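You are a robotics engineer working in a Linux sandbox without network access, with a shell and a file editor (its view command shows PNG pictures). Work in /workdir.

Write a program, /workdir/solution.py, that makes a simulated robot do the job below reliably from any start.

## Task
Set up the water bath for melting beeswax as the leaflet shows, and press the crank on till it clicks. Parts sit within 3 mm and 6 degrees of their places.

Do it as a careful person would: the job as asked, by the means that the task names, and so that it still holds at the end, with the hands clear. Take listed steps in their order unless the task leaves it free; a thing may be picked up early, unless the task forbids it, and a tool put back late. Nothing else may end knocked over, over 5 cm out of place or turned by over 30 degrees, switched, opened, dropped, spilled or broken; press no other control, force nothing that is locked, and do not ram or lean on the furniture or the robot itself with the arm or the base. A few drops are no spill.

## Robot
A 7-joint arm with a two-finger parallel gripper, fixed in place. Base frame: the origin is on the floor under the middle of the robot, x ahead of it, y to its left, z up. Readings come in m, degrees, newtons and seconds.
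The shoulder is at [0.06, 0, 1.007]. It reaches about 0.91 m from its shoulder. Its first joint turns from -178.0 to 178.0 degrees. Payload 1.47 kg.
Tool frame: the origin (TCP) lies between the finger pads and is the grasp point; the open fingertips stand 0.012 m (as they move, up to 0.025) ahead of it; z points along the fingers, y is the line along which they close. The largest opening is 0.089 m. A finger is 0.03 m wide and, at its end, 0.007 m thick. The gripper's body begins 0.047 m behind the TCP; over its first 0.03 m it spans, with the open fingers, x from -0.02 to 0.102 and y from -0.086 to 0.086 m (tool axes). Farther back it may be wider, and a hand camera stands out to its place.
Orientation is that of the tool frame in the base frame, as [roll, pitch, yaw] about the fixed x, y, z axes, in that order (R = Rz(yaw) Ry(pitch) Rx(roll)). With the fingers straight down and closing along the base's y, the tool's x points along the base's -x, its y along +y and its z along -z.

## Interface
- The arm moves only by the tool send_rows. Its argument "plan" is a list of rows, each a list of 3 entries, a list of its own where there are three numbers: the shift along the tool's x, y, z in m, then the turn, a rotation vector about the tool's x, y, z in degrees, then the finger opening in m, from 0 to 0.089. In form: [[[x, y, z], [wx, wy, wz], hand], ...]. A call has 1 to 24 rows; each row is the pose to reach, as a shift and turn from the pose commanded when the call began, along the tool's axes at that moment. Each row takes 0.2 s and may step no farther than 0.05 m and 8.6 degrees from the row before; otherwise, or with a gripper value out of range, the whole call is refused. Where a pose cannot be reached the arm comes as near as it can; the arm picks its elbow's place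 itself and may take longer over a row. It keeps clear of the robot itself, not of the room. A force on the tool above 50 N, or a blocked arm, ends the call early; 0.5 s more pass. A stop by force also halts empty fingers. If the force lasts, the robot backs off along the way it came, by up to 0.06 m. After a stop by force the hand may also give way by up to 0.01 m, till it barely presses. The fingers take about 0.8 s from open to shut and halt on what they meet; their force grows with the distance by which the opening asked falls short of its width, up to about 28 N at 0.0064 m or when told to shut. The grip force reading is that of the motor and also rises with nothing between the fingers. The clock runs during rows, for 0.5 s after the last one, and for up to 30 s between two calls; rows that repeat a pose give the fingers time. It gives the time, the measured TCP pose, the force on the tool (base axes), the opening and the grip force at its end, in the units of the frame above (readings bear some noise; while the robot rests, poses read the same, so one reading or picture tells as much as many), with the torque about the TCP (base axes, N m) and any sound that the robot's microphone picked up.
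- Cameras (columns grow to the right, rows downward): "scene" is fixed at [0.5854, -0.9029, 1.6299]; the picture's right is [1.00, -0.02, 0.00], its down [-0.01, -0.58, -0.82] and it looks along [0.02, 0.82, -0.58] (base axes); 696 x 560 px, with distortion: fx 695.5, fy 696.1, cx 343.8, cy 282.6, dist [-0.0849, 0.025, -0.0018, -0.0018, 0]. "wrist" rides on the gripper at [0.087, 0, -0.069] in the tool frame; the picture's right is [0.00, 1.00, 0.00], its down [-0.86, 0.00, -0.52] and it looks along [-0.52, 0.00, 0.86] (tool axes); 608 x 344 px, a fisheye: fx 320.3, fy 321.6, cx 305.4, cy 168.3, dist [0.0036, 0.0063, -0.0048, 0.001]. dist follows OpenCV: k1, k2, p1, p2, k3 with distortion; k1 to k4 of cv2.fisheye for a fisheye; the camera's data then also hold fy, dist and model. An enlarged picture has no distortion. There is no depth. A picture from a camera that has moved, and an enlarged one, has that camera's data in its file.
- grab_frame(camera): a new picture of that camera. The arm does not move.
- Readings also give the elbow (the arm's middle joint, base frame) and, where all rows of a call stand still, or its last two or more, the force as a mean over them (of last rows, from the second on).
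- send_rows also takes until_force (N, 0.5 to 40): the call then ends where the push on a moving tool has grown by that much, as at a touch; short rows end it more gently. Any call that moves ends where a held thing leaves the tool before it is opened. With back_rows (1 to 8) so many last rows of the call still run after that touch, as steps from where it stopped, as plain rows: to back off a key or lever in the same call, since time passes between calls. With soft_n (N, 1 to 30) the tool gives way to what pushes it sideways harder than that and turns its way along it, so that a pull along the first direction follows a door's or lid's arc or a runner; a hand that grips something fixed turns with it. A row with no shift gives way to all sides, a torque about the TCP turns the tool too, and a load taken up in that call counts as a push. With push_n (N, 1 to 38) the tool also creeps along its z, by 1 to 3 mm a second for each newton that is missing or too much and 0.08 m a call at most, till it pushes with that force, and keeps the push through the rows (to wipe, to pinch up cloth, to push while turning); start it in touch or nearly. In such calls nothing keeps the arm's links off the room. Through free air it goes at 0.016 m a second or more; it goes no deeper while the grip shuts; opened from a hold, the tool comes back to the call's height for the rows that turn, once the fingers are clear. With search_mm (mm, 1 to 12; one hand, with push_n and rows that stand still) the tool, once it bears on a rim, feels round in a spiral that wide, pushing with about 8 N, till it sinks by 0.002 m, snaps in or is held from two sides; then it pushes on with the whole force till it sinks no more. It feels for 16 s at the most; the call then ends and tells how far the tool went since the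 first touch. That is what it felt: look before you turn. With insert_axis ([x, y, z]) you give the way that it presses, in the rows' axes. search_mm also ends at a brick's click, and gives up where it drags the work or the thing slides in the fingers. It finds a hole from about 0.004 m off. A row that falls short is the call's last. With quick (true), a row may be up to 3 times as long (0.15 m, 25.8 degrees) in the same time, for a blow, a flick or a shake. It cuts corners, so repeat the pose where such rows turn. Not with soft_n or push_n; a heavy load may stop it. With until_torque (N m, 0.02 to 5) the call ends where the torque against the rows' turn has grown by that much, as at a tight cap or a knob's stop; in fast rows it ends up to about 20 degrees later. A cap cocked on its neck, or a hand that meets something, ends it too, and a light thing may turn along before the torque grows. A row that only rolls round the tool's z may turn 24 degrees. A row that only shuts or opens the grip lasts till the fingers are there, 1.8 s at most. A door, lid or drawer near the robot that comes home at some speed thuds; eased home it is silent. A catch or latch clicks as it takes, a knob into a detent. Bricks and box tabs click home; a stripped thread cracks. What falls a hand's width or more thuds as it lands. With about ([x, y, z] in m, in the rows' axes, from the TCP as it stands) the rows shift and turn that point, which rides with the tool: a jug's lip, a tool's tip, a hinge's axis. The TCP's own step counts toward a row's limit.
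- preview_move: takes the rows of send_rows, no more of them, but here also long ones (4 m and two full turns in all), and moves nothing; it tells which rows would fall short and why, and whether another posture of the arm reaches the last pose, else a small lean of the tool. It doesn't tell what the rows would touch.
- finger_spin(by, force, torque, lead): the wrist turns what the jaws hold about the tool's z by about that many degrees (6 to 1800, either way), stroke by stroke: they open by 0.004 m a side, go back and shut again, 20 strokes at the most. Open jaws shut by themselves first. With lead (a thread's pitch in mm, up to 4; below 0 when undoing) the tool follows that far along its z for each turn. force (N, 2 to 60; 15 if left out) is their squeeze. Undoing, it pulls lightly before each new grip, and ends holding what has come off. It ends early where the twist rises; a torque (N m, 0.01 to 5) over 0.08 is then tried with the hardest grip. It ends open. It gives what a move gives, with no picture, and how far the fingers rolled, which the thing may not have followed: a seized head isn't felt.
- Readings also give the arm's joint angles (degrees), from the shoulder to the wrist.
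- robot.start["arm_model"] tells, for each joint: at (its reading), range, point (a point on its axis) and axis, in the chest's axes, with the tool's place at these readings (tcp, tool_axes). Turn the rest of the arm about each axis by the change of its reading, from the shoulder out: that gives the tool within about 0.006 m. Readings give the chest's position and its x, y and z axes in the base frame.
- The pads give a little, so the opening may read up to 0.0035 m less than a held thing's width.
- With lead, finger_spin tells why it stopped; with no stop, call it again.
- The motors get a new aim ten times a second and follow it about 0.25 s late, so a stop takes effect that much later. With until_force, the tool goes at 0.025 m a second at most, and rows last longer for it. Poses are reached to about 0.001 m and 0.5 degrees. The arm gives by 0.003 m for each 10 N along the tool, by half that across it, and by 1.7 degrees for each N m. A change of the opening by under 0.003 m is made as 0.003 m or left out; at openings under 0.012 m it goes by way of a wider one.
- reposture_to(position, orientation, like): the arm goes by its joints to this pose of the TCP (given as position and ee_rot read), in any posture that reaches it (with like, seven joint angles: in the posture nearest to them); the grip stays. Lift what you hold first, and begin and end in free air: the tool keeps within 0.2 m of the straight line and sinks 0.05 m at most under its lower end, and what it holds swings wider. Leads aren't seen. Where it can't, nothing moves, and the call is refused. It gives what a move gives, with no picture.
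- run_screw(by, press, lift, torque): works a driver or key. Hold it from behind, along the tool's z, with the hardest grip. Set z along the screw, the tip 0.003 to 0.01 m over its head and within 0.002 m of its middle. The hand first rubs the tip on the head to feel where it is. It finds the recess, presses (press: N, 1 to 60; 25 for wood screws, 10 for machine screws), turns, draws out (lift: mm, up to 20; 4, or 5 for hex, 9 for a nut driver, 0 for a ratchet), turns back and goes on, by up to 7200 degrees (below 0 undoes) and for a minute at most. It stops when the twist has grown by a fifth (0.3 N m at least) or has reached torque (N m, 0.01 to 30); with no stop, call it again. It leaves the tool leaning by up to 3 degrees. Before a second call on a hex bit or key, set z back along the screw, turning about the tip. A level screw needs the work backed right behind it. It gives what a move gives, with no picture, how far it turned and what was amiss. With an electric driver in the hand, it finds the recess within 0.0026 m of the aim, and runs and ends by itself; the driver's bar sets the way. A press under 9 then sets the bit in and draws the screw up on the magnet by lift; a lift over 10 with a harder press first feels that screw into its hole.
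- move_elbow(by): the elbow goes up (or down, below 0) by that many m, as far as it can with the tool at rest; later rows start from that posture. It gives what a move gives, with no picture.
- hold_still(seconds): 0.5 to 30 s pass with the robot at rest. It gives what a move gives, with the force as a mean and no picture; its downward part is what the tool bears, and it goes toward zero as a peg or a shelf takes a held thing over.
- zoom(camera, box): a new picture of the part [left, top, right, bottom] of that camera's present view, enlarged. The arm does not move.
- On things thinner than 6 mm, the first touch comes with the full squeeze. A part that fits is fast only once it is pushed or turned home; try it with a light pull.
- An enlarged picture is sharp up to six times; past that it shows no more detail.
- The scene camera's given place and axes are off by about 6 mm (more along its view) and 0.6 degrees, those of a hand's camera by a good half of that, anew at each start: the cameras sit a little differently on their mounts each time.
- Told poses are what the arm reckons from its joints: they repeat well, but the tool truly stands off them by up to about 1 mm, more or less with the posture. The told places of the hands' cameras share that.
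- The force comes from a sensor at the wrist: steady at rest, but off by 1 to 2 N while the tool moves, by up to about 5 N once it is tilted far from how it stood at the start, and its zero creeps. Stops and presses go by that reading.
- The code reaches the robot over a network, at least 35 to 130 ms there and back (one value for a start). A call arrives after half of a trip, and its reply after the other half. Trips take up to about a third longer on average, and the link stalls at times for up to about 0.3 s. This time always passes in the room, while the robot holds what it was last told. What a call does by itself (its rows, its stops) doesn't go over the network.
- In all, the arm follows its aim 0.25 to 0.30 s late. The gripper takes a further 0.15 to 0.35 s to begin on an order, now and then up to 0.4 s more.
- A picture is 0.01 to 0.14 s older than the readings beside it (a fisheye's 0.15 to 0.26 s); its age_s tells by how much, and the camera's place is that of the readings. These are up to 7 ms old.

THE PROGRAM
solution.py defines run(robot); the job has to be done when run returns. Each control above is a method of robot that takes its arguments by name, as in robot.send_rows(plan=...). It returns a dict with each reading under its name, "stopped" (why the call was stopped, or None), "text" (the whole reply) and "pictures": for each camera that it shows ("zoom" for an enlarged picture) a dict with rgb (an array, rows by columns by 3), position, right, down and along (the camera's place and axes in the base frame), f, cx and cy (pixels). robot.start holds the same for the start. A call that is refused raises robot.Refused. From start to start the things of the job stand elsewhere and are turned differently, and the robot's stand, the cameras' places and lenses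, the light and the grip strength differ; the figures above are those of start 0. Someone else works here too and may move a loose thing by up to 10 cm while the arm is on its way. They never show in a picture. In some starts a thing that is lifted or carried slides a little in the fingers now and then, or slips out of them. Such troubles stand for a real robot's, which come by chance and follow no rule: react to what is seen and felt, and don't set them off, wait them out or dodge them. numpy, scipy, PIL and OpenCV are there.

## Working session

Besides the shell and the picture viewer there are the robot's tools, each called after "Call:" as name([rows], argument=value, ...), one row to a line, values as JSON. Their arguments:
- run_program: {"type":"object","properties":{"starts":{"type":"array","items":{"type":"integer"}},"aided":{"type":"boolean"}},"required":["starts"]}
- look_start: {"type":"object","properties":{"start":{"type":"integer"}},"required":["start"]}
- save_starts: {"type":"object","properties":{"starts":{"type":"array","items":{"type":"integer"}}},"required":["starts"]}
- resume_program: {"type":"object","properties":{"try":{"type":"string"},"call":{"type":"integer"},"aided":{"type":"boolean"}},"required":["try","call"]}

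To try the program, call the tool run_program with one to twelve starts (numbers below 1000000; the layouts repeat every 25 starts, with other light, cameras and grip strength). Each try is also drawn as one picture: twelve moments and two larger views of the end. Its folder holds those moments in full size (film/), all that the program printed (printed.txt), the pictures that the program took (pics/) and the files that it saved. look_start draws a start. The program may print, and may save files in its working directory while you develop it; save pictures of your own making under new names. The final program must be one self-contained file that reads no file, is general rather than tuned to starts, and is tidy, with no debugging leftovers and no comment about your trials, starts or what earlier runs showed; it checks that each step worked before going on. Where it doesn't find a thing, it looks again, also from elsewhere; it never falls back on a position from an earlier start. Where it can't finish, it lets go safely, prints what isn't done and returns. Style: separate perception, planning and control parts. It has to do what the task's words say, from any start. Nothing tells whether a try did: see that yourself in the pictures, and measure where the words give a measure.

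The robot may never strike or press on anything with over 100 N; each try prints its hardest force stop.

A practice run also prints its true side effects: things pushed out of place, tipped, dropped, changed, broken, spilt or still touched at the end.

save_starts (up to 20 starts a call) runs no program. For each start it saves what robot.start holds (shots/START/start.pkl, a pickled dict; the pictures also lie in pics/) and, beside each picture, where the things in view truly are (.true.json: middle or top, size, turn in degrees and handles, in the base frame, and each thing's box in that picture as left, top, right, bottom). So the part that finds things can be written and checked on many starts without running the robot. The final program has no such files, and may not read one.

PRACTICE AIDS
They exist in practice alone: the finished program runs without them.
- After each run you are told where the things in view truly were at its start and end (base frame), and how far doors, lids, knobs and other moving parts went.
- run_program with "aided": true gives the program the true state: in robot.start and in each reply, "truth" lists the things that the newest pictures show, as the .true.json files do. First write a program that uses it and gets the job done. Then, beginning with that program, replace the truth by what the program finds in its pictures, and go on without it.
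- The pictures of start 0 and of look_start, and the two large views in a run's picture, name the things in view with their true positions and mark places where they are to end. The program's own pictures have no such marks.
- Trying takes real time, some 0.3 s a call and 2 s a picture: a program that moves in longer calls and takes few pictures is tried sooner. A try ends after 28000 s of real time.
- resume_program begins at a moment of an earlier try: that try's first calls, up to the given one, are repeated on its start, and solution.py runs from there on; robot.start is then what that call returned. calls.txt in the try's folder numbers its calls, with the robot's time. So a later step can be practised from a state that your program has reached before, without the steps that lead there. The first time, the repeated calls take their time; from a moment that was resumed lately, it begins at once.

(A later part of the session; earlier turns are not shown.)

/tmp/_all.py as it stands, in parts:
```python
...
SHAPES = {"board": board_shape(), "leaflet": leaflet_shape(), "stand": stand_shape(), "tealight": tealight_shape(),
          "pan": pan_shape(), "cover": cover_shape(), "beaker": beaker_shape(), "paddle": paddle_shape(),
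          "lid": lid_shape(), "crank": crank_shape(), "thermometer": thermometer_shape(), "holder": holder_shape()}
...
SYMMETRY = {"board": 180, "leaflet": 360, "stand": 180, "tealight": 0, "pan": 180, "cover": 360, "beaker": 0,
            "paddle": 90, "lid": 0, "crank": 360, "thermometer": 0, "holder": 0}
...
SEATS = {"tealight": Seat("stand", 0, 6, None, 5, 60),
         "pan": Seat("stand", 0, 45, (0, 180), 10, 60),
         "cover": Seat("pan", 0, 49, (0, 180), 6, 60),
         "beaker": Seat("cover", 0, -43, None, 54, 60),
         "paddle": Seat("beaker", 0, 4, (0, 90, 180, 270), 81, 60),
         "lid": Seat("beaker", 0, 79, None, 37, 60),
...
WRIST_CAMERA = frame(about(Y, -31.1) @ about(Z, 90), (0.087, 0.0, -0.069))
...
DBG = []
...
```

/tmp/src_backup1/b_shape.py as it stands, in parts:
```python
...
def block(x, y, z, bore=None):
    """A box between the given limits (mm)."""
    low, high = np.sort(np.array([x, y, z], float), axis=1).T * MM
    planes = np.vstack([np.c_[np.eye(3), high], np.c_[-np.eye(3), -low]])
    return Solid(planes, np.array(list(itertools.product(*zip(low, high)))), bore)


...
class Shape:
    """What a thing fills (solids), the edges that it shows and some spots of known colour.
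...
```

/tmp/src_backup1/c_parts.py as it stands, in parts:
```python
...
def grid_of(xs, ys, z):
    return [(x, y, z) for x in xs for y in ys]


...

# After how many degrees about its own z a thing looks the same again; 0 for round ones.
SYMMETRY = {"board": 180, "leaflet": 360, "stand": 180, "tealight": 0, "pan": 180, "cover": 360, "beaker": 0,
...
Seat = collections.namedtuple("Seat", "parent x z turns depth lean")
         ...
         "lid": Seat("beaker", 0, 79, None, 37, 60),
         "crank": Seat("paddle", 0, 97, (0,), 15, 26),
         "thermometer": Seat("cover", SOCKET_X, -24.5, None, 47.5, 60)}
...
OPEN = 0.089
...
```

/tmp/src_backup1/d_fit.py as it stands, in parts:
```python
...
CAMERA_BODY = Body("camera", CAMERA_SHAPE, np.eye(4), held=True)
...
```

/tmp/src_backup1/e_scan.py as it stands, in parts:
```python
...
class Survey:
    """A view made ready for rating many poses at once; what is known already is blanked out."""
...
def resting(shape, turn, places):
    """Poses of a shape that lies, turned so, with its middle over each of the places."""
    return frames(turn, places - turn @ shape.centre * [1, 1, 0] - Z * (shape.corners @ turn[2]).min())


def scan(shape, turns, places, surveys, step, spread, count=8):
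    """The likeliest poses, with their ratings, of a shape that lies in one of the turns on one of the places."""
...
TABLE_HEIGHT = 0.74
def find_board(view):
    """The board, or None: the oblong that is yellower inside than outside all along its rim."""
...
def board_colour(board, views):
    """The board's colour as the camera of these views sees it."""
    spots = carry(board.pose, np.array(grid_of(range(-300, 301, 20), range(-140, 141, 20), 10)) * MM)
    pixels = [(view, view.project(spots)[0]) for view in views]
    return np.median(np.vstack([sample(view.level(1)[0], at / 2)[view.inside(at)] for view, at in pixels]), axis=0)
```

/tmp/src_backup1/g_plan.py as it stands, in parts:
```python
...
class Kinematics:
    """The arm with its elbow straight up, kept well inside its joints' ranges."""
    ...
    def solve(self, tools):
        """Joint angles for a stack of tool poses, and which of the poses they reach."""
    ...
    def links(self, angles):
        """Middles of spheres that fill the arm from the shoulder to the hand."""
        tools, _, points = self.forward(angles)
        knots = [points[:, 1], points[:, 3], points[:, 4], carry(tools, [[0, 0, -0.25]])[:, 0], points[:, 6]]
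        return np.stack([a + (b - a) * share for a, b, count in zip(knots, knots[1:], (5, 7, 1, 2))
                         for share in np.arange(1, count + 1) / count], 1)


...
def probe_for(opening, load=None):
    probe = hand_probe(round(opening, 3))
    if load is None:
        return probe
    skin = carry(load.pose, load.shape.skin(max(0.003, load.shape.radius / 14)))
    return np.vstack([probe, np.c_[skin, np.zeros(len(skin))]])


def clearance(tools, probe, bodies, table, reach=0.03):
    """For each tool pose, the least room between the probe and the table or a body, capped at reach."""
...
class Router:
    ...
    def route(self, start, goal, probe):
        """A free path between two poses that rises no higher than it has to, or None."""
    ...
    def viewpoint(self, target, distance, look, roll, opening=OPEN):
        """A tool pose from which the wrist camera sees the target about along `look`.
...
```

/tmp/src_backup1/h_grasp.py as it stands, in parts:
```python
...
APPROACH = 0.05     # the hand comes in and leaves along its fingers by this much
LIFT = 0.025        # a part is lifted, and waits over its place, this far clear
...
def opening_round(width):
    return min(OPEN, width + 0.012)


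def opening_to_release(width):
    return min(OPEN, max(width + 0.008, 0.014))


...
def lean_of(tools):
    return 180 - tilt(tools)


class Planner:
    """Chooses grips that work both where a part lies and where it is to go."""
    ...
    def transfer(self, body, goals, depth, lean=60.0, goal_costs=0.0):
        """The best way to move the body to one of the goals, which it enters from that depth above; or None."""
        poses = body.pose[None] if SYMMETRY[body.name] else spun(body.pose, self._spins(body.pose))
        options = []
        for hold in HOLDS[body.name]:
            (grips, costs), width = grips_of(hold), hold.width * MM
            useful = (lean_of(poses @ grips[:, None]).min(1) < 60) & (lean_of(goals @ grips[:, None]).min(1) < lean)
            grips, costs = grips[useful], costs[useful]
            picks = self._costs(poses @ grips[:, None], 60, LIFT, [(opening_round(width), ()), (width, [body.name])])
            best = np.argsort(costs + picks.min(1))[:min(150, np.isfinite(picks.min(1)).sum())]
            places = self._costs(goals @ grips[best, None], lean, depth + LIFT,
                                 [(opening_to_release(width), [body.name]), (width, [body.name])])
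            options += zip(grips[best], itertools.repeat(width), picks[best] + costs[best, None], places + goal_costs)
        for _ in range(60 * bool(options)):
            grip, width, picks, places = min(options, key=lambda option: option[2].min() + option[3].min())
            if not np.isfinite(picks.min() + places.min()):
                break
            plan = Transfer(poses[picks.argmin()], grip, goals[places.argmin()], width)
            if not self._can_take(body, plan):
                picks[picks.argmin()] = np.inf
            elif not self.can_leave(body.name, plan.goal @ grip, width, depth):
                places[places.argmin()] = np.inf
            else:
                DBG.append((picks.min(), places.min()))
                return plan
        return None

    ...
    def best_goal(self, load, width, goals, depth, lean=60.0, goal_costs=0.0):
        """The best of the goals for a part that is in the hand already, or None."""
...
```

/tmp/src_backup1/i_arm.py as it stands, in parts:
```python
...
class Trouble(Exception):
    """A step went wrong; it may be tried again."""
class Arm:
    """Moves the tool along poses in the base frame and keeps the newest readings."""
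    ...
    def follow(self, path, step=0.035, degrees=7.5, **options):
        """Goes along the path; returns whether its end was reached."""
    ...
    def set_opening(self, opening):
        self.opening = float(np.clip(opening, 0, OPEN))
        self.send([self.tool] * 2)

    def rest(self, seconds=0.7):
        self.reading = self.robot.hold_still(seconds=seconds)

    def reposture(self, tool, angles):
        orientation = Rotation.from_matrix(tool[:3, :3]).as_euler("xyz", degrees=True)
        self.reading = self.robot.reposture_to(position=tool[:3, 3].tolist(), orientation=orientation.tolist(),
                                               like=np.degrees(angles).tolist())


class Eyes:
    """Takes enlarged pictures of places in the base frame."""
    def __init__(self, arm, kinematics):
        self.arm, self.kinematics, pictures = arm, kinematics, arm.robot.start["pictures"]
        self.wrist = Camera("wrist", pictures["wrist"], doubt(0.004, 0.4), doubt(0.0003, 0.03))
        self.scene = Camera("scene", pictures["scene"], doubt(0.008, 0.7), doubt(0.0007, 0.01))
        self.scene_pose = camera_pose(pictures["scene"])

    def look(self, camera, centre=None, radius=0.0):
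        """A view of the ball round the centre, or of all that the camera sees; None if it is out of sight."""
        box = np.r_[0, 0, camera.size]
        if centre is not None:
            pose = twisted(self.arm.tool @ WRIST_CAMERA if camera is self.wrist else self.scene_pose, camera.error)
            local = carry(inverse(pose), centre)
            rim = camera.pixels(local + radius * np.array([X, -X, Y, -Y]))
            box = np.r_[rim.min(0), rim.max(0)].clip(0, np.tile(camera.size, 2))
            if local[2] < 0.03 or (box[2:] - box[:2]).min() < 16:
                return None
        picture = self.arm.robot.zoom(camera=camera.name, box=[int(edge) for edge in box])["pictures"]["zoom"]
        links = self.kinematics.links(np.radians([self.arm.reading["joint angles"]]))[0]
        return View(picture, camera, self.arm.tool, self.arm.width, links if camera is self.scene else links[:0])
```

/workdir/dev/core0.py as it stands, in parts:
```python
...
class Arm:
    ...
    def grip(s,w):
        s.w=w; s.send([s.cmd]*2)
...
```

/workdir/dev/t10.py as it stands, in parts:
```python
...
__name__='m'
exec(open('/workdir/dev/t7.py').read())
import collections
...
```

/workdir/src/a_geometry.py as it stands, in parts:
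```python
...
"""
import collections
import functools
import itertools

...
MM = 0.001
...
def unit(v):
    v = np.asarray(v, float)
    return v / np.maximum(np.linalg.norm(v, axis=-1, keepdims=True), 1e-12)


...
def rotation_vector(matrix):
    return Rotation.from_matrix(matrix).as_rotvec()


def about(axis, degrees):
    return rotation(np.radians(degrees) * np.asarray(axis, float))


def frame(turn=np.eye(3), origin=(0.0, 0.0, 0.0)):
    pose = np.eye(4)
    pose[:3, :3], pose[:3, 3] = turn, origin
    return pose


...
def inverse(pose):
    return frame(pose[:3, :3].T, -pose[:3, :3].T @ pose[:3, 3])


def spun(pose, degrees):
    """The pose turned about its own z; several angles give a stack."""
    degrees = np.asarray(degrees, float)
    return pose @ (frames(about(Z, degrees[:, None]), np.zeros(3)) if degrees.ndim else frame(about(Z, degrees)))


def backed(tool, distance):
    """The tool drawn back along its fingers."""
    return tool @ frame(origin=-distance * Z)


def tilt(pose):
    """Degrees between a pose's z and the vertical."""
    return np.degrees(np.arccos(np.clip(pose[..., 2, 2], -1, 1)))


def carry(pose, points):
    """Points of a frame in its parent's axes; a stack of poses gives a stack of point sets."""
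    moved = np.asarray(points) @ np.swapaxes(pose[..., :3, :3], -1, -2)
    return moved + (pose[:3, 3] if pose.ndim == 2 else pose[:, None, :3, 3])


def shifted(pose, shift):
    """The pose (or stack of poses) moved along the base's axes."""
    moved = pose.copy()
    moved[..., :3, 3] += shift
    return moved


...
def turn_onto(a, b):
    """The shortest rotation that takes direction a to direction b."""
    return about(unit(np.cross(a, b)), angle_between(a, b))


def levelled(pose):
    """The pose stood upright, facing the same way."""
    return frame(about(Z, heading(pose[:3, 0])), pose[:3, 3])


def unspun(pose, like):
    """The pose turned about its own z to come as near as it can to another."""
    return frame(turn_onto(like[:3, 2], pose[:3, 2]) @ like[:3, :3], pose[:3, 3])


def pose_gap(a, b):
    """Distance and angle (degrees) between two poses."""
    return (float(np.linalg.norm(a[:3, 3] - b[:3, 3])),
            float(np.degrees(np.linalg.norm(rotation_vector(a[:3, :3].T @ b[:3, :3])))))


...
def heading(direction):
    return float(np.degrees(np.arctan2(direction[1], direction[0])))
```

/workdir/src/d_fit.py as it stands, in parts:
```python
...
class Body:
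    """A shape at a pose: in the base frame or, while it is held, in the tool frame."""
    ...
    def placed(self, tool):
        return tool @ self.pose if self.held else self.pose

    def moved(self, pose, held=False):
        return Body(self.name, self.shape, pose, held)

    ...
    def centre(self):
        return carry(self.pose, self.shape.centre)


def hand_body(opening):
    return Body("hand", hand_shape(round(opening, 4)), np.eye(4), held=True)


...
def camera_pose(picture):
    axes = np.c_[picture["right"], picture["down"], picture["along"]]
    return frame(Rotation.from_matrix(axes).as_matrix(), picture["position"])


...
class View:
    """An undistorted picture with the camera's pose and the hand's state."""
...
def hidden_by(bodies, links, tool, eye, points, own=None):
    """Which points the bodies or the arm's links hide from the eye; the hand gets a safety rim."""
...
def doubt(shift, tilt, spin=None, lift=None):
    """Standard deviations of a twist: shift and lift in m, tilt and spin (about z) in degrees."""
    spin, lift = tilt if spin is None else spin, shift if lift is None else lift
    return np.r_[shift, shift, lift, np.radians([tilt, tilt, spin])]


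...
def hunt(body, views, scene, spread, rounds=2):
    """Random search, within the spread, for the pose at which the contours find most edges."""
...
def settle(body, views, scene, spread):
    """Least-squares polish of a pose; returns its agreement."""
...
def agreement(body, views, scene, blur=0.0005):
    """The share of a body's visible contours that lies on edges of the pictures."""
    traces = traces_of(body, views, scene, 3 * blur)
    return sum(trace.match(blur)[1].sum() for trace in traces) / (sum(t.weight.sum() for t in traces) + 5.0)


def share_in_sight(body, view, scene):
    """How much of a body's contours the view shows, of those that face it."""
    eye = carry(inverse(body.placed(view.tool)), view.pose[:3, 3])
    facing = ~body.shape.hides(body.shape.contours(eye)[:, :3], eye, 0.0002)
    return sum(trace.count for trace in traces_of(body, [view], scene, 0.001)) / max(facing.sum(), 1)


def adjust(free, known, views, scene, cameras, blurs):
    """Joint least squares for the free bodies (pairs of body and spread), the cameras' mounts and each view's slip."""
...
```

```bash
cd /workdir && python3 - <<'E'
exec(open('dev/lib.py').read())
for s in list(range(0,13,2))+[25,30,37]:
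    st=pickle.load(open(f'shots/{s}/start.pkl','rb'))
    T=frame(Rotation.from_euler('xyz',st['ee_rot'],degrees=True).as_matrix(),st['position'])
    print(s,np.round(pose_gap(inverse(T)@camera_pose(st['pictures']['wrist']),WRIST_CAMERA),4),st['position'],np.round(st['chest position'],3))
E
cat > src/f_world.py <<'E'
# ======================================================================
# Perception: what stands where
# ======================================================================

BOARD_THICKNESS = 0.01

# The directions of a thing that may point down while it lies still, the usual ones first.
RESTS = {"stand": [[-Z]], "pan": [[-Z], [Y, X]], "holder": [[-Z]], "cover": [[-Z], [(0.08, 0, 1)]],
         "tealight": [[-Z], [Z, X]], "lid": [[-Z], [(0.36, 0, -0.93), Z]], "beaker": [[-Z], [X]],
         "paddle": [[-Z], [(1, 1, 0), (1, 1, 0.3)]],
         "crank": [[(0.09, 1, 0), (0.09, -1, 0), -Z], [(-0.2, 0, 1), (0.09, 1, 0.4), (0.09, -1, 0.4),
                                                       (0.09, 1, -0.4), (0.09, -1, -0.4)]],
         "thermometer": [[X, (1, 0, -0.3)], [(1, 0, -0.5), (1, 0, 0.3), Z]]}

# The least share of a thing's contours that has to lie on edges of the pictures.
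LEAST_AGREEMENT = collections.defaultdict(lambda: 0.48, beaker=0.3, holder=0.4, pan=0.45, tealight=0.42)

# How a held part may be off in the tool's axes: as it was gripped, and after a slide between the pads.
GRIP_DOUBT = np.r_[0.0012, 0.0005, 0.001, np.radians([1.0, 2.0, 1.5])]
SLIDE_DOUBT = np.r_[0.005, 0.001, 0.005, np.radians([2.0, 8.0, 3.0])]


def rest_turns(name, downs, degrees):
    """Orientations of a thing that rests in one of the given ways, turned about the vertical in steps."""
    turns = []
    for down in unit(downs):
        tip = about(X, 180) if down[2] > 0.999 else turn_onto(down, -Z)
        period = SYMMETRY[name] if abs(down[2]) > 0.999 else 360
        turns += [about(Z, yaw) @ tip for yaw in np.arange(0, max(period, 1), degrees)]
    return turns


def align_camera(camera, body, views, spread):
    """Corrects a camera's mount so that its views show a known body where it is."""
    seen = body.moved(body.pose, body.held)
    hunt(seen, views, [], spread, rounds=3)
    view = views[0]
    error = inverse(view.told) @ body.placed(view.tool) @ inverse(seen.placed(view.tool)) @ view.pose
    camera.error = np.r_[error[:3, 3], rotation_vector(error[:3, :3])]


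def alike(name, pose, like):
    """Of the poses in which a thing looks the same, the one that is turned least from another."""
    if not SYMMETRY[name]:
        return unspun(pose, like)
    return min(spun(pose, np.arange(0, 360, SYMMETRY[name])), key=lambda turned_pose: pose_gap(turned_pose, like)[1])


class World:
    """The things on the table as far as they have been found, and which of them make up the bath so far."""

    def __init__(self):
        self.bodies, self.table, self.installed = {}, TABLE_HEIGHT, ["stand"]

    def __getitem__(self, name):
        return self.bodies[name]

    def add(self, body):
        self.bodies[body.name] = body

    def standing(self, without=()):
        return [body for body in self.bodies.values() if not body.held and body.name not in without]

    def others(self, name):
        return [body for body in self.bodies.values() if body.name != name]

    @property
    def load(self):
        return next((body for body in self.bodies.values() if body.held), None)

    @property
    def landmark(self):
        """The topmost large part of the bath, by which the whole of it is tracked."""
        return [name for name in ("stand", "pan", "cover") if name in self.installed][-1]

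    def update(self, body):
        """Takes over a thing's new pose; the bath goes along with its landmark."""
        if body.name == self.landmark:
            old = self[body.name].pose
            change = levelled(alike(body.name, body.pose, old)) @ inverse(levelled(old))
            for name in self.installed:
                self[name].pose = change @ self[name].pose
        self.add(body)

    def seat(self, name):
        """Where a part belongs; as the leaflet has it, whatever can turn lines up with the cover."""
        seat, parent = SEATS[name], self[SEATS[name].parent]
        lines_up_with = self["cover"] if seat.parent in ("beaker", "paddle") else parent
        origin = carry(parent.pose, np.array([seat.x, 0, seat.z]) * MM)
        return frame(levelled(lines_up_with.pose)[:3, :3], origin)

    def goals(self, name):
        return spun(self.seat(name), SEATS[name].turns or range(0, 360, 15))

    def nearest_goal(self, name, pose):
        if not SYMMETRY[name]:
            return unspun(self.seat(name), pose)
        return min(self.goals(name), key=lambda goal: pose_gap(goal, pose)[1])

    def misfit(self, name):
        """By how much (m, degrees) a part is off its place."""
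        body = self[name]
        goal = body.moved(self.nearest_goal(name, body.pose))
        return float(np.linalg.norm(body.centre - goal.centre)), pose_gap(body.pose, goal.pose)[1]

    def ground(self, points):
        """The points dropped onto the board or the table."""
        local = carry(inverse(self["board"].pose), points)
        on_board = (np.abs(local[:, :2]) < self["board"].shape.high[:2]).all(1)
        return np.c_[points[:, :2], self.table + BOARD_THICKNESS * on_board]

    def stands_level(self, body):
        return not body.held and tilt(body.pose) < 5 and abs(body.pose[2, 3] - self.table - BOARD_THICKNESS) < 0.003

    def places(self, step, near=None, radius=0.0):
        """A grid of places on and round the board, or near a point."""
        if near is None:
            grid = np.stack(np.meshgrid(np.arange(-0.44, 0.44, step), np.arange(-0.22, 0.2, step), [0.0]), -1)
            return self.ground(carry(self["board"].pose, grid.reshape(-1, 3)))
        grid = np.stack(np.meshgrid(*[np.arange(-radius, radius, step)] * 2, [0.0]), -1).reshape(-1, 3)
        return self.ground(near + grid[np.linalg.norm(grid, axis=1) < radius])

    def gap(self, body):
        """The distance from a body to whatever is nearest; below zero where they overlap."""
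        skin = body.shape.skin(max(0.003, body.shape.radius / 14))
        return clearance(body.pose[None], np.c_[skin, np.zeros(len(skin))], self.standing([body.name]), self.table)[0]

    def spread(self, body, shift):
        """The doubt about a standing body's pose, given that about its place."""
        turn = np.degrees(shift / body.shape.radius)
        if self.stands_level(body) or body.name in ("pan", "cover") and body.name in self.installed:
            return doubt(shift, 0.1, turn, 0.0004)
        return doubt(shift, turn, lift=0.7 * shift)

    def fit(self, body, views, spread):
        """A copy of the body drawn onto the pictures' edges from within the spread, and its agreement."""
        fitted, scene = body.moved(body.pose, body.held), self.others(body.name)
        hunt(fitted, views, scene, spread)
        share = settle(fitted, views, scene, spread)
        return fitted.moved(alike(body.name, fitted.pose, body.pose), body.held), share

    def track(self, name, views):
        """Looks for a thing close to where it is thought to be; returns whether it is there."""
        body = self[name]
        spreads = (GRIP_DOUBT, SLIDE_DOUBT) if body.held else (self.spread(body, 0.0012), self.spread(body, 0.005))
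        (near, near_share), (far, far_share) = (self.fit(body, views, spread) for spread in spreads)
        body, share = (far, far_share) if far_share > near_share + 0.04 else (near, near_share)
        if share > LEAST_AGREEMENT[name]:
            self.update(body)
        return share > LEAST_AGREEMENT[name]

    def seems_moved(self, name, views):
        """Whether the views show a thing's place without the thing."""
        body, scene = self[name], self.others(name)
        views = [view for view in views if share_in_sight(body, view, scene) > 0.5]
        if not views:
            return False
        return settle(body.moved(body.pose), views, scene, self.spread(body, 0.001)) < LEAST_AGREEMENT[name]

    def match_load(self, names, views):
        """Fits the held part and the named things together, so that they are right as against each other."""
        free = [(self.load, GRIP_DOUBT)] + [(self[name], self.spread(self[name], 0.0007)) for name in names]
        before = [body.pose for body, _ in free]
        adjust(free, [], views, list(self.bodies.values()), [], FINE_BLURS)
        for (body, _), pose in zip(free, before):
            body.pose = alike(body.name, body.pose, pose)

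    def find(self, name, views, near=None, radius=0.0):
        """Searches the views for a thing that lies on the board or the table; returns its body or None."""
        shape, surveys = SHAPES[name], [Survey(view, self.others(name)) for view in views]
        step = float(np.clip(shape.radius / 6, 0.005, 0.009))
        degrees = min(15.0, np.degrees(1.3 * step / shape.radius))
        lean = 1.0 if shape.radius > 0.05 else 7.0
        for downs in RESTS[name]:
            found = []
            for pose, rating in scan(shape, rest_turns(name, downs, degrees), self.places(step, near, radius), surveys,
                                     step, doubt(0.5 * step, lean, 0.5 * degrees, 0.003)):
                body, share = self.fit(Body(name, shape, pose), views, doubt(0.0015, 0.5 * lean, 0.15 * degrees))
                if share > LEAST_AGREEMENT[name] and abs(self.gap(body)) < 0.0045:
                    found.append((share + 0.5 * rating, body))
            if found:
                return max(found, key=lambda item: item[0])[1]
        return None

    def set_down(self, body):
        """Stands a body that is all but level exactly on the board."""
        if self.stands_level(body):
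            body.pose = levelled(frame(body.pose[:3, :3], [*body.centre[:2] - (body.pose[:2, :2] @ body.shape.centre[:2]),
                                                           self.table + BOARD_THICKNESS]))

    def calibrate(self, eyes, views):
        """Works out both cameras' true mounts from views of the fingers and the board."""
        board = self["board"]
        wrist, scene = ([view for view in views if view.camera is camera] for camera in (eyes.wrist, eyes.scene))
        align_camera(eyes.wrist, hand_body(wrist[0].opening), wrist, doubt(0.004, 0.02))
        hunt(board, wrist, [], doubt(0.012, 0.02, 1.0, 0.005), rounds=3)
        align_camera(eyes.scene, board, scene, doubt(0.012, 0.4, 1.0, 0.008))
        self.refine(eyes, views, ["board"], [0.002, 0.0015, 0.001, 0.001])
        self.level_board(board.centre[2] + BOARD_THICKNESS / 2)
        eyes.wrist.beige, eyes.scene.beige = board_colour(board, wrist), board_colour(board, scene)

    def refine(self, eyes, views, names, blurs):
        """Adjusts the cameras and the named things together."""
        free = [(self[name], doubt(0.005, 0.1 if name == "board" else 2, 1)) for name in names if name in self.bodies]
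        hand = hand_body(next(view.opening for view in views if view.camera is eyes.wrist))
        adjust(free, [hand], views, self.standing(), [eyes.wrist, eyes.scene], blurs)

    def level_board(self, top):
        """Lays the board flat with its top at that height; the leaflet stands behind it."""
        board = self["board"]
        self.table = top - BOARD_THICKNESS
        board.pose = levelled(frame(board.pose[:3, :3], [*board.centre[:2], self.table]))
        self.add(Body("leaflet", SHAPES["leaflet"], board.pose @ frame(origin=0.1945 * Y)))
E
```

```text
0 [0.0011 0.0794] [0.428, -0.0216, 1.1007] [-0.    -0.     1.007]
2 [0.001  0.1336] [0.1701, -0.4348, 1.0633] [0.    0.    1.007]
4 [0.0008 0.085 ] [0.1752, -0.3461, 1.1014] [0.    0.    1.007]
6 [0.0014 0.1096] [0.4094, 0.3424, 1.0676] [ 0.    -0.     1.007]
8 [0.0012 0.067 ] [0.1114, -0.4248, 1.0429] [-0.     0.     1.007]
10 [0.0007 0.186 ] [0.1766, 0.4292, 1.1057] [ 0.    -0.     1.007]
12 [0.0009 0.0884] [0.3638, 0.1451, 1.0832] [-0.    -0.     1.007]
25 [0.0008 0.155 ] [0.3586, -0.1521, 1.1001] [-0.    -0.     1.007]
30 [0.0015 0.102 ] [0.1868, -0.4397, 1.0337] [0.    0.    1.007]
37 [0.0014 0.1451] [0.3737, 0.1144, 1.0515] [-0.     0.     1.007]
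```

```bash
cd /workdir && python3 - <<'E'
def sub(path,old,new,count=1):
    s=open(path).read(); assert old in s,(path,old); open(path,'w').write(s.replace(old,new,count))
sub('src/f_world.py','''            body.pose = levelled(frame(body.pose[:3, :3], [*body.centre[:2] - (body.pose[:2, :2] @ body.shape.centre[:2]),
                                                           self.table + BOARD_THICKNESS]))
''','''            body.pose = resting(body.shape, levelled(body.pose)[:3, :3], self.ground(body.centre[None]))[0]
''')
sub('src/h_grasp.py','''                DBG.append((picks.min(), places.min()))
''','')
sub('src/c_parts.py','"crank": Seat("paddle", 0, 97, (0,), 15, 26)','"crank": Seat("paddle", 0, 97, (0, 90, 180, 270), 15, 80)')
sub('src/i_arm.py','doubt(0.008, 0.7), doubt(0.0007, 0.01))','doubt(0.008, 0.7), doubt(0.001, 0.01))')
E
cat > src/j_observe.py <<'E'
class Pilot:
    """Takes the hand, and what it holds, through free air."""

    def __init__(self, arm, router, world):
        self.arm, self.router, self.world = arm, router, world

    def travel(self, goal):
        load = self.world.load
        path = self.router.route(self.arm.tool, goal, probe_for(self.arm.width if load else self.arm.opening, load))
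        if path is None:
            raise Trouble("there is no free way for the hand")
        if not self.arm.follow(path[1:]):
            raise Trouble(f"the arm stopped on its way ({self.arm.reading['stopped']})")

    def go_home(self, swing):
        """Raises the hand in front of the shoulder, with the elbow up, facing that way (degrees)."""
        kinematics = self.router.kinematics
        home = frame(about(Z, swing) @ about(Y, 180) @ about(Z, 180),
                     kinematics.shoulder * [1, 1, 0] + about(Z, swing) @ (0.42, 0, TABLE_HEIGHT + 0.36))
        self.arm.reposture(home, kinematics.solve(home[None])[0][0])


class Observer:
    """Takes the cameras to the things and keeps the world up to date."""

    # Where the wrist camera surveys the board: x and y on it, the slant of the look and the roll of the hand.
    STATIONS = [(0.26, -0.1, (0.3, 0.1), -40), (0.25, 0.07, (-0.1, 0.3), 20), (0.0, 0.06, (0.25, 0.25), 70),
                (0.0, -0.11, (-0.3, 0.0), 0), (-0.23, -0.1, (0.1, -0.1), -70), (-0.23, 0.07, (-0.25, 0.25), -10)]
    LARGE, SMALL = ["stand", "cover", "tealight", "lid"], ["pan", "paddle", "crank", "holder", "beaker", "thermometer"]

    def __init__(self, arm, eyes, pilot, world):
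        self.arm, self.eyes, self.pilot, self.world = arm, eyes, pilot, world

    def survey(self):
        """Finds the board, calibrates the cameras and finds all things on the board."""
        world, eyes = self.world, self.eyes
        world.add(self._board())
        world.level_board(TABLE_HEIGHT + BOARD_THICKNESS)
        self.pilot.go_home(heading(world["board"].centre - self.pilot.router.kinematics.shoulder))
        views = self._tour(self.STATIONS)
        views.append(eyes.look(eyes.wrist, self.arm.tool[:3, 3], 0.06))
        world.calibrate(eyes, views)
        self._collect(self.LARGE, views)
        world.refine(eyes, views, self.LARGE, (0.0015,) + FINE_BLURS)
        if "stand" in world.bodies:
            world.level_board(world["stand"].pose[2, 3])
        self._collect(self.SMALL, views)
        for body in world.standing():
            world.set_down(body)
        for name in ["stand", *SEATS]:
            if name not in world.bodies:
                self.search(name)

    def _board(self):
        for swing in (None, 0, 50, -50):
            if swing is not None:
                self.pilot.go_home(swing)
                self.arm.rest()
            for camera in (self.eyes.scene, self.eyes.wrist):
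                board = find_board(self.eyes.look(camera))
                if board is not None:
                    return board
        raise Trouble("the board isn't to be seen")

    def _collect(self, names, views):
        for name in names:
            body = self.world.find(name, views)
            if body is not None:
                self.world.add(body)

    def _tour(self, stations):
        """Wrist views from the stations, and of the scene camera's tiles those that the arm blocks least."""
        board, views, tiles = self.world["board"].pose, [], {}
        with self.world.fenced():
            for x, y, slant, roll in stations:
                view = self._look_from(carry(board, (x, y, 0.02)), 0.19, 0.34, board[:3, :3] @ (*slant, -1), roll)
                views += [view] * (view is not None)
                for index, centre in enumerate(self._tile_centres()):
                    blocked = self.eyes.share_blocked(centre, 0.16)
                    if index not in tiles or blocked < tiles[index][0] - 0.05:
                        tiles[index] = blocked, self.eyes.look(self.eyes.scene, centre, 0.23)
        return views + [view for _, view in tiles.values() if view is not None]

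    def _look_from(self, target, radius, distance, look, roll):
        tool = self.pilot.router.viewpoint(target, distance, look, roll)
        if tool is None:
            return None
        self.arm.opening = OPEN
        self.pilot.travel(tool)
        self.arm.rest()
        return self.eyes.look(self.eyes.wrist, target, radius)

    def _tile_centres(self):
        return carry(self.world["board"].pose, [(x, -0.01, 0.03) for x in (-0.24, 0.0, 0.24)])

    def tiles(self):
        views = [self.eyes.look(self.eyes.scene, centre, 0.23) for centre in self._tile_centres()]
        return [view for view in views if view is not None]

    def glance(self, centre, radius):
        """Both cameras' views of a place, from where the hand is."""
        self.arm.rest()
        views = [self.eyes.look(self.eyes.wrist, centre, radius), self.eyes.look(self.eyes.scene, centre, max(radius, 0.11))]
        return [view for view in views if view is not None]

    def confirm(self, name):
        """Whether a thing is where it is thought to be; brings its pose up to date."""
        body = self.world[name]
        centre = carry(body.placed(self.arm.tool), body.shape.centre)
        return self.world.track(name, self.glance(centre, body.shape.radius + 0.025))

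    def check_table(self):
        """Finds again whatever has been moved; returns whether there was any such thing."""
        world, views = self.world, self.tiles()
        loose = [body.name for body in world.standing(["board", "leaflet", *world.installed])]
        moved = [name for name in [world.landmark] + loose if world.seems_moved(name, views)]
        for name in moved:
            self.search(name, views)
        return bool(moved)

    def search(self, name, views=(), near=None):
        """Looks for a thing: first round its last place, from more and more sides, and then all over the board."""
        world, views = self.world, list(views)
        old = world.bodies.pop(name, None)
        near = old.centre if near is None and old is not None else near
        body = world.find(name, views, near, 0.13) if views and near is not None else None
        if body is None and near is not None and world.load is None:
            outward = unit((near - self.pilot.router.kinematics.shoulder) * [1, 1, 0])
            with world.fenced():
                for azimuth in (-70, 70):
                    view = self._look_from(near, 0.15, 0.3, 0.4 * about(Z, azimuth) @ outward - Z, -0.5 * azimuth)
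                    views += [view] * (view is not None) + self.glance(near, 0.16)[-1:]
            body = world.find(name, views, near, 0.15)
        if body is None and world.load is None:
            body = world.find(name, views + self._tour([(x, y, (-a, b), -roll) for x, y, (a, b), roll in self.STATIONS]))
        if body is None:
            raise Trouble(f"the {name} isn't to be seen")
        world.set_down(body)
        world.add(body)
E
cat > src/k_job.py <<'E'
# ======================================================================
# Control: the job
# ======================================================================

TOUCH = 3.5  # newtons


class Job:
    """Puts the parts together one after the other and checks each step."""

    def __init__(self, robot):
        kinematics = Kinematics(robot.start)
        self.arm, self.world = Arm(robot), World()
        self.planner = Planner(kinematics, self.world)
        self.pilot = Pilot(self.arm, self.planner.router, self.world)
        self.observer = Observer(self.arm, Eyes(self.arm, kinematics), self.pilot, self.world)
        self.width = 0.0

    def install(self, name):
        seat = SEATS[name]
        self.observer.check_table()
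        plan = self.planner.transfer(self.world[name], self.world.goals(name), seat.depth * MM, seat.lean)
        if plan is None:
            raise Trouble("there is no grip for it")
        self.take(name, plan)
        self.put(name)

    def take(self, name, plan):
        arm, world = self.arm, self.world
        arm.opening, before = opening_round(plan.width), world[name].pose
        self.pilot.travel(backed(plan.pose @ plan.grip, APPROACH))
        if not self.observer.confirm(name):
            raise Trouble("it isn't where it was")
        pose = world[name].pose @ inverse(before) @ plan.pose
        tool = pose @ plan.grip
        arm.follow([backed(tool, 0.035)], 0.015)
        if not arm.follow([tool], 0.005, until_force=TOUCH):
            arm.follow([backed(arm.tool, APPROACH)], 0.015)
            raise Trouble("the fingers met something on their way to it")
        arm.set_opening(0.0)
        if not -0.0045 < arm.width - plan.width < 0.002:
            raise Trouble("the fingers missed it")
        self.width = plan.width
        world.add(world[name].moved(inverse(arm.tool) @ pose, held=True))
        arm.follow([shifted(tool, LIFT * Z)], 0.01)
        if not self.observer.confirm(name):
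            raise Trouble("it isn't in the hand")

    def put(self, name):
        arm, world, seat = self.arm, self.world, SEATS[name]
        depth = seat.depth * MM
        goal = self.planner.best_goal(world.load, self.width, world.goals(name), depth, seat.lean)
        if goal is None:
            raise Trouble("it can't be put in with this grip")
        for _ in range(4):
            hover = shifted(goal @ inverse(world.load.pose), (depth + LIFT) * Z)
            self.pilot.travel(hover)
            radius = max(world.load.shape.radius, 0.05) + 0.035
            views = self.observer.glance(goal[:3, 3] + (depth + 0.5 * LIFT) * Z, radius)
            if not world.track(name, views):
                raise Trouble("it isn't in the hand")
            if not world.track(world.landmark, views):
                raise Trouble("the bath isn't where it was")
            world.match_load({seat.parent, world.landmark} | {"paddle"} & set(world.installed), views)
            goal = world.nearest_goal(name, goal)
            distance, angle = pose_gap(shifted(goal, (depth + LIFT) * Z), arm.tool @ world.load.pose)
            if distance < 0.003 and angle < 2:
                break
        tool = goal @ inverse(world.load.pose)
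        entry = tool
        if name == "lid":
            entry = shifted(tool, (carry(world["paddle"].pose, 0.11 * Z) - goal[:3, 3]) * [1, 1, 0])
        legs = [([shifted(entry, (depth + 0.015) * Z), shifted(entry, (depth + 0.004) * Z)], 0.005),
                ([shifted(entry, max(depth - 0.005, 0.003) * Z)], 0.0015),
                ([shifted(tool, min(0.01, depth - 0.005) * Z), shifted(tool, 0.003 * Z)], 0.004),
                ([shifted(tool, -0.004 * Z)], 0.001)]
        for path, step in legs:
            if not arm.follow(path, step, until_force=TOUCH):
                break
        height = arm.tool[2, 3] - tool[2, 3]
        print(name, "height", round(height * 1000, 1))
        if name == "crank":
            arm.follow([shifted(tool, -0.012 * Z)], 0.0015, until_force=25)
            arm.follow([shifted(arm.tool, 0.001 * Z)], 0.0015)
        world.add(world.load.moved(arm.tool @ world.load.pose))
        arm.set_opening(opening_to_release(self.width))
        arm.follow([backed(arm.tool, APPROACH)], 0.01)
        if not self.observer.confirm(name):
            raise Trouble("it isn't in its place")
        world.installed.append(name)


def run(robot):
    job = Job(robot)
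    job.observer.survey()
    for name in SEATS:
        job.install(name)
E
python3 - <<'E'
def sub(path,old,new,count=1):
    s=open('/workdir/'+path).read(); assert old in s,(path,old); open('/workdir/'+path,'w').write(s.replace(old,new,count))
sub('src/a_geometry.py','import collections\n','import collections\nimport contextlib\n')
sub('src/f_world.py','''    @property
    def load(self):''','''    @contextlib.contextmanager
    def fenced(self):
        """For a while, takes all the room over the board that unknown things may fill as full."""
        self.add(Body("fence", FENCE_SHAPE, self["board"].pose))
        try:
            yield
        finally:
            del self.bodies["fence"]

    @property
    def load(self):''')
sub('src/c_parts.py','''# After how many degrees''','''FENCE_SHAPE = Shape([block((-400, 400), (-220, 220), (0, 130))], clear=True)

# After how many degrees''')
sub('src/i_arm.py','''        links = self.kinematics.links(np.radians([self.arm.reading["joint angles"]]))[0]
        return View(picture, camera, self.arm.tool, self.arm.width, links if camera is self.scene else links[:0])''','''        links = self._links()
        return View(picture, camera, self.arm.tool, self.arm.width, links if camera is self.scene else links[:0])

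    def share_blocked(self, centre, radius):
        """How much of a level square round the centre the arm hides from the scene camera."""
        points = centre + radius * np.array(grid_of(*[np.linspace(-1, 1, 12)] * 2, 0))
        hand = [hand_body(self.arm.width), CAMERA_BODY]
        return hidden_by(hand, self._links(), self.arm.tool, self.scene_pose[:3, 3], points).mean()

    def _links(self):
        return self.kinematics.links(np.radians([self.arm.reading["joint angles"]]))[0]''')
sub('src/i_arm.py','def rest(self, seconds=0.7)','def rest(self, seconds=0.6)')
E
cat > dev/logger.py <<'E'
import pickle, time, traceback
_LOG=open('log.txt','w'); _N=[0]; _REC=[]; _JOB=[None]; _TRUTH={}
_NAMES={'warmer stand':'stand','unlit tea light':'tealight','oblong water pan':'pan','red pan cover':'cover','melting beaker':'beaker','stirring paddle':'paddle','beaker lid':'lid','dial thermometer':'thermometer','stirring crank':'crank','thermometer holder':'holder'}
def _log(*a): print(*a,file=_LOG,flush=True)
def _r(x,n=1): return np.round(np.asarray(x,float),n).tolist()
class _Spy:
    def __init__(s,robot): s._robot=robot; s.start=robot.start; s.Refused=robot.Refused
    def __getattr__(s,name):
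        f=getattr(s._robot,name)
        def g(**k):
            _N[0]+=1
            r=f(**k)
            if r.get('truth'):
                t=r['truth']; t=t['things'] if isinstance(t,dict) else t
                _TRUTH.update({_NAMES.get(x['name']):x for x in t})
            if name not in('zoom','preview_move'):
                extra=[l for l in r['text'].split('\n') if l.split(':')[0] not in('t','position','ee_rot','ft_force','moment','gripper_width','gripper_force','joint angles','elbow','chest position','chest axes')]
                if name!='hold_still' or extra[1:]: _log(f"  #{_N[0]} {name[:4]} t{r['t']:.0f} n{len(k.get('plan',[]))}",{a:b for a,b in k.items() if a not in('plan','position','orientation','like')} or '',_r(np.array(r['position'])*1000),'F',_r(r['ft_force']),'w',_r(r['gripper_width']*1000),'q',[int(q) for q in r['joint angles']],'|'.join(extra)[:300])
            return r
        return g
def _state(w): return dict(bodies={n:(b.pose.copy(),b.held) for n,b in w.bodies.items()},table=w.table,installed=list(w.installed))
def _viewrec(v): return dict({k:x for k,x in v.__dict__.items() if k not in('rgb','hand','_levels','_oriented','camera')},camera=v.camera.name,error=v.camera.error.copy(),beige=v.camera.beige)
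def _patch(cls,name,after=None,before=None):
    f=getattr(cls,name)
    def g(s,*a,**k):
        t0=time.process_time(); c=before(s,*a,**k) if before else None
        r=f(s,*a,**k)
        if after: after(s,r,c,time.process_time()-t0,*a,**k)
        return r
    setattr(cls,name,g)
def _look(s,r,c,dt,*a,**k):
    if r is not None: r.call=_N[0]
_patch(Eyes,'look',_look)
def _err(b,tool):
    if b.name not in _TRUTH: return ''
    return 'vs truth '+str(_r((carry(b.placed(tool),b.shape.centre)-_TRUTH[b.name]['centre'])*1000))+f" tilt {tilt(b.placed(tool)):.1f}/{_TRUTH[b.name]['tilt']}"
def _delta(old,new): return f"d{_r((new[:3,3]-old[:3,3])*1000)} r{_r(np.degrees(rotation_vector(new[:3,:3]@old[:3,:3].T)))}"
def _track(s,r,c,dt,name,views):
    _REC.append(dict(kind='track',name=name,before=c,after=_state(s),views=[_viewrec(v) for v in views],ok=r))
    _log(f"[{len(_REC)-1}] track {name}{'(held)' if s[name].held else ''} {r}",_delta(c['bodies'][name][0],s[name].pose),'agree',[_r(agreement(s[name],[v],s.others(name)),2) for v in views],_err(s[name],views[0].tool),f'{dt:.1f}s')
_patch(World,'track',_track,lambda s,*a,**k:_state(s))
def _match(s,r,c,dt,names,views):
    _REC.append(dict(kind='match',name=s.load.name,names=list(names),before=c,after=_state(s),views=[_viewrec(v) for v in views]))
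    _log(f"[{len(_REC)-1}] match",*[n+' '+_delta(c['bodies'][n][0],s[n].pose)+' '+str([_r(agreement(s[n],[v],s.others(n)),2) for v in views]) for n in [s.load.name,*names]],'slip',[_r(v.slip[:3]*1000) for v in views])
_patch(World,'match_load',_match,lambda s,*a,**k:_state(s))
def _find(s,r,c,dt,name,views,*a,**k):
    _REC.append(dict(kind='find',name=name,args=(a,k),before=c,views=[_viewrec(v) for v in views],ok=r is not None))
    if r is None or a or k: _log(f"[{len(_REC)-1}] find {name}",len(views),None if r is None else (_r(r.centre*1000),_r(tilt(r.pose)),_r(agreement(r,views,s.others(name)),2)),f'{dt:.1f}s')
_patch(World,'find',_find,lambda s,*a,**k:_state(s))
def _moved(s,r,c,dt,name,views):
    if r:
        _REC.append(dict(kind='moved',name=name,before=_state(s),views=[_viewrec(v) for v in views])); _log(f"[{len(_REC)-1}] seems moved {name}")
_patch(World,'seems_moved',_moved)
def _transfer(s,r,c,dt,body,*a,**k):
    _REC.append(dict(kind='plan',name=body.name,before=_state(s.world),views=[]))
    _log(f"[{len(_REC)-1}] plan {body.name}",None if r is None else f"lean {lean_of(r.pose@r.grip):.0f}/{lean_of(r.goal@r.grip):.0f} w{r.width*1000:.0f} grip {_r(r.grip[:3,3]*1000)}",f'{dt:.1f}s')
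_patch(Planner,'transfer',_transfer)
def _installed(s,r,c,dt,name,*a,**k):
    w=s.world; _log(f"== {name} done at call {_N[0]}; misfit",_r(np.array(w.misfit(name))*[1000,1]))
    e=s.observer.eyes
    _REC.append(dict(kind='done',name=name,call=_N[0],before=_state(w),views=[],cams={c.name:(c.error,c.beige) for c in(e.wrist,e.scene)}))
_patch(Job,'install',_installed)
_patch(Job,'__init__',lambda s,*a:_JOB.__setitem__(0,s))
def _trouble(s,*a): Exception.__init__(s,*a); _log('!! Trouble',*a)
Trouble.__init__=_trouble
_run=run
def run(robot):
    t0=time.time()
    try: _run(_Spy(robot))
    except Exception: _log(traceback.format_exc()); print(traceback.format_exc()[-300:])
    finally:
        _log('real %.0f cpu %.0f calls %d'%(time.time()-t0,time.process_time(),_N[0]))
        pickle.dump(dict(rec=_REC,start=robot.start),open('rec.pkl','wb'))
E
./build.sh dev/logger.py
```

```text
1998 solution.py
```

Call:
run_program(starts=[6,3], aided=true)

```text
start 6: the program ran to its end; ended at 63 s after 34 calls; force stops 0; side effects: none; picture: runs/010_start6/film.png
truly, at the start (base frame, m): warmer stand middle [0.721, 0.143, 0.778], turned -50.0 degrees; unlit tea light middle [0.536, 0.171, 0.758], turned 81.0 degrees; oblong water pan middle [0.584, 0.351, 0.778], turned 44.0 degrees; red pan cover middle [0.911, 0.036, 0.766], turned 145.0 degrees; melting beaker middle [0.491, 0.406, 0.793], turned 22.0 degrees; stirring paddle middle [0.704, 0.321, 0.806], turned 137.0 degrees; beaker lid middle [0.607, 0.046, 0.758], turned 18.0 degrees; dial thermometer middle [0.833, -0.102, 0.768], turned 10.0 degrees; stirring crank middle [0.698, 0.013, 0.765], turned -46.0 degrees
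truly, at the end (base frame, m): warmer stand middle [0.721, 0.143, 0.778], turned -50.0 degrees; unlit tea light middle [0.582, 0.106, 0.758], turned 81.0 degrees; oblong water pan middle [0.584, 0.351, 0.778], turned 44.0 degrees; red pan cover middle [0.911, 0.036, 0.766], turned 145.0 degrees; melting beaker middle [0.491, 0.406, 0.793], turned 22.0 degrees; stirring paddle middle [0.704, 0.321, 0.806], turned 137.0 degrees; beaker lid middle [0.607, 0.046, 0.758], turned 18.0 degrees; dial thermometer middle [0.837, -0.101, 0.768], turned 10.0 degrees; stirring crank middle [0.698, 0.013, 0.765], turned -46.0 degrees; beige prep board middle [0.689, 0.175, 0.745], turned -46.0 degrees; thermometer holder middle [0.792, -0.086, 0.778], turned -46.0 degrees; water bath leaflet middle [0.892, 0.382, 0.873], turned -45.0 degrees
    ~~~~~~~~~~~^^^^^^
  File "solution.py", line 1952, in g
    r=f(s,*a,**k)
  File "solution.py", line 1851, in install
    self.take(name, plan)
    ~~~~~~~~~^^^^^^^^^^^^
  File "solution.py", line 1859, in take
    raise Trouble("it isn't where it was")
<run_path>.Trouble: it isn't where it was

start 3: the program ran to its end; ended at 102 s after 61 calls; force stops 0; side effects: none; picture: runs/010_start3/film.png
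truly, at the start (base frame, m): warmer stand middle [0.663, 0.062, 0.778], turned -139.0 degrees; unlit tea light middle [0.482, 0.128, 0.758], turned -27.0 degrees; oblong water pan middle [0.553, 0.266, 0.778], turned 40.0 degrees; red pan cover middle [0.848, -0.011, 0.766], turned -43.0 degrees; melting beaker middle [0.327, 0.282, 0.793], turned -38.0 degrees; stirring paddle middle [0.43, 0.174, 0.806], turned -56.0 degrees; beaker lid middle [0.523, -0.037, 0.756], turned -37.0 degrees; dial thermometer middle [0.681, -0.157, 0.768], turned -124.0 degrees; stirring crank middle [0.588, -0.092, 0.754], turned 94.0 degrees
truly, at the end (base frame, m): warmer stand middle [0.663, 0.062, 0.778], turned -139.0 degrees; unlit tea light middle [0.663, 0.062, 0.765], turned -23.0 degrees; oblong water pan middle [0.514, 0.329, 0.778], turned 40.0 degrees; red pan cover middle [0.848, -0.011, 0.766], turned -43.0 degrees; melting beaker middle [0.327, 0.282, 0.793], turned -38.0 degrees; stirring paddle middle [0.43, 0.174, 0.806], turned -56.0 degrees; beaker lid middle [0.523, -0.037, 0.756], turned -37.0 degrees; dial thermometer middle [0.681, -0.157, 0.768], turned -124.0 degrees; stirring crank middle [0.588, -0.092, 0.754], turned 94.0 degrees; beige prep board middle [0.616, 0.107, 0.745], turned -45.0 degrees; water bath leaflet middle [0.821, 0.312, 0.873], turned -45.0 degrees
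tealight height 1.3
    ~~~~~~~~~~~^^^^^^
  File "solution.py", line 1952, in g
    r=f(s,*a,**k)
  File "solution.py", line 1851, in install
    self.take(name, plan)
    ~~~~~~~~~^^^^^^^^^^^^
  File "solution.py", line 1859, in take
    raise Trouble("it isn't where it was")
<run_path>.Trouble: it isn't where it was
```

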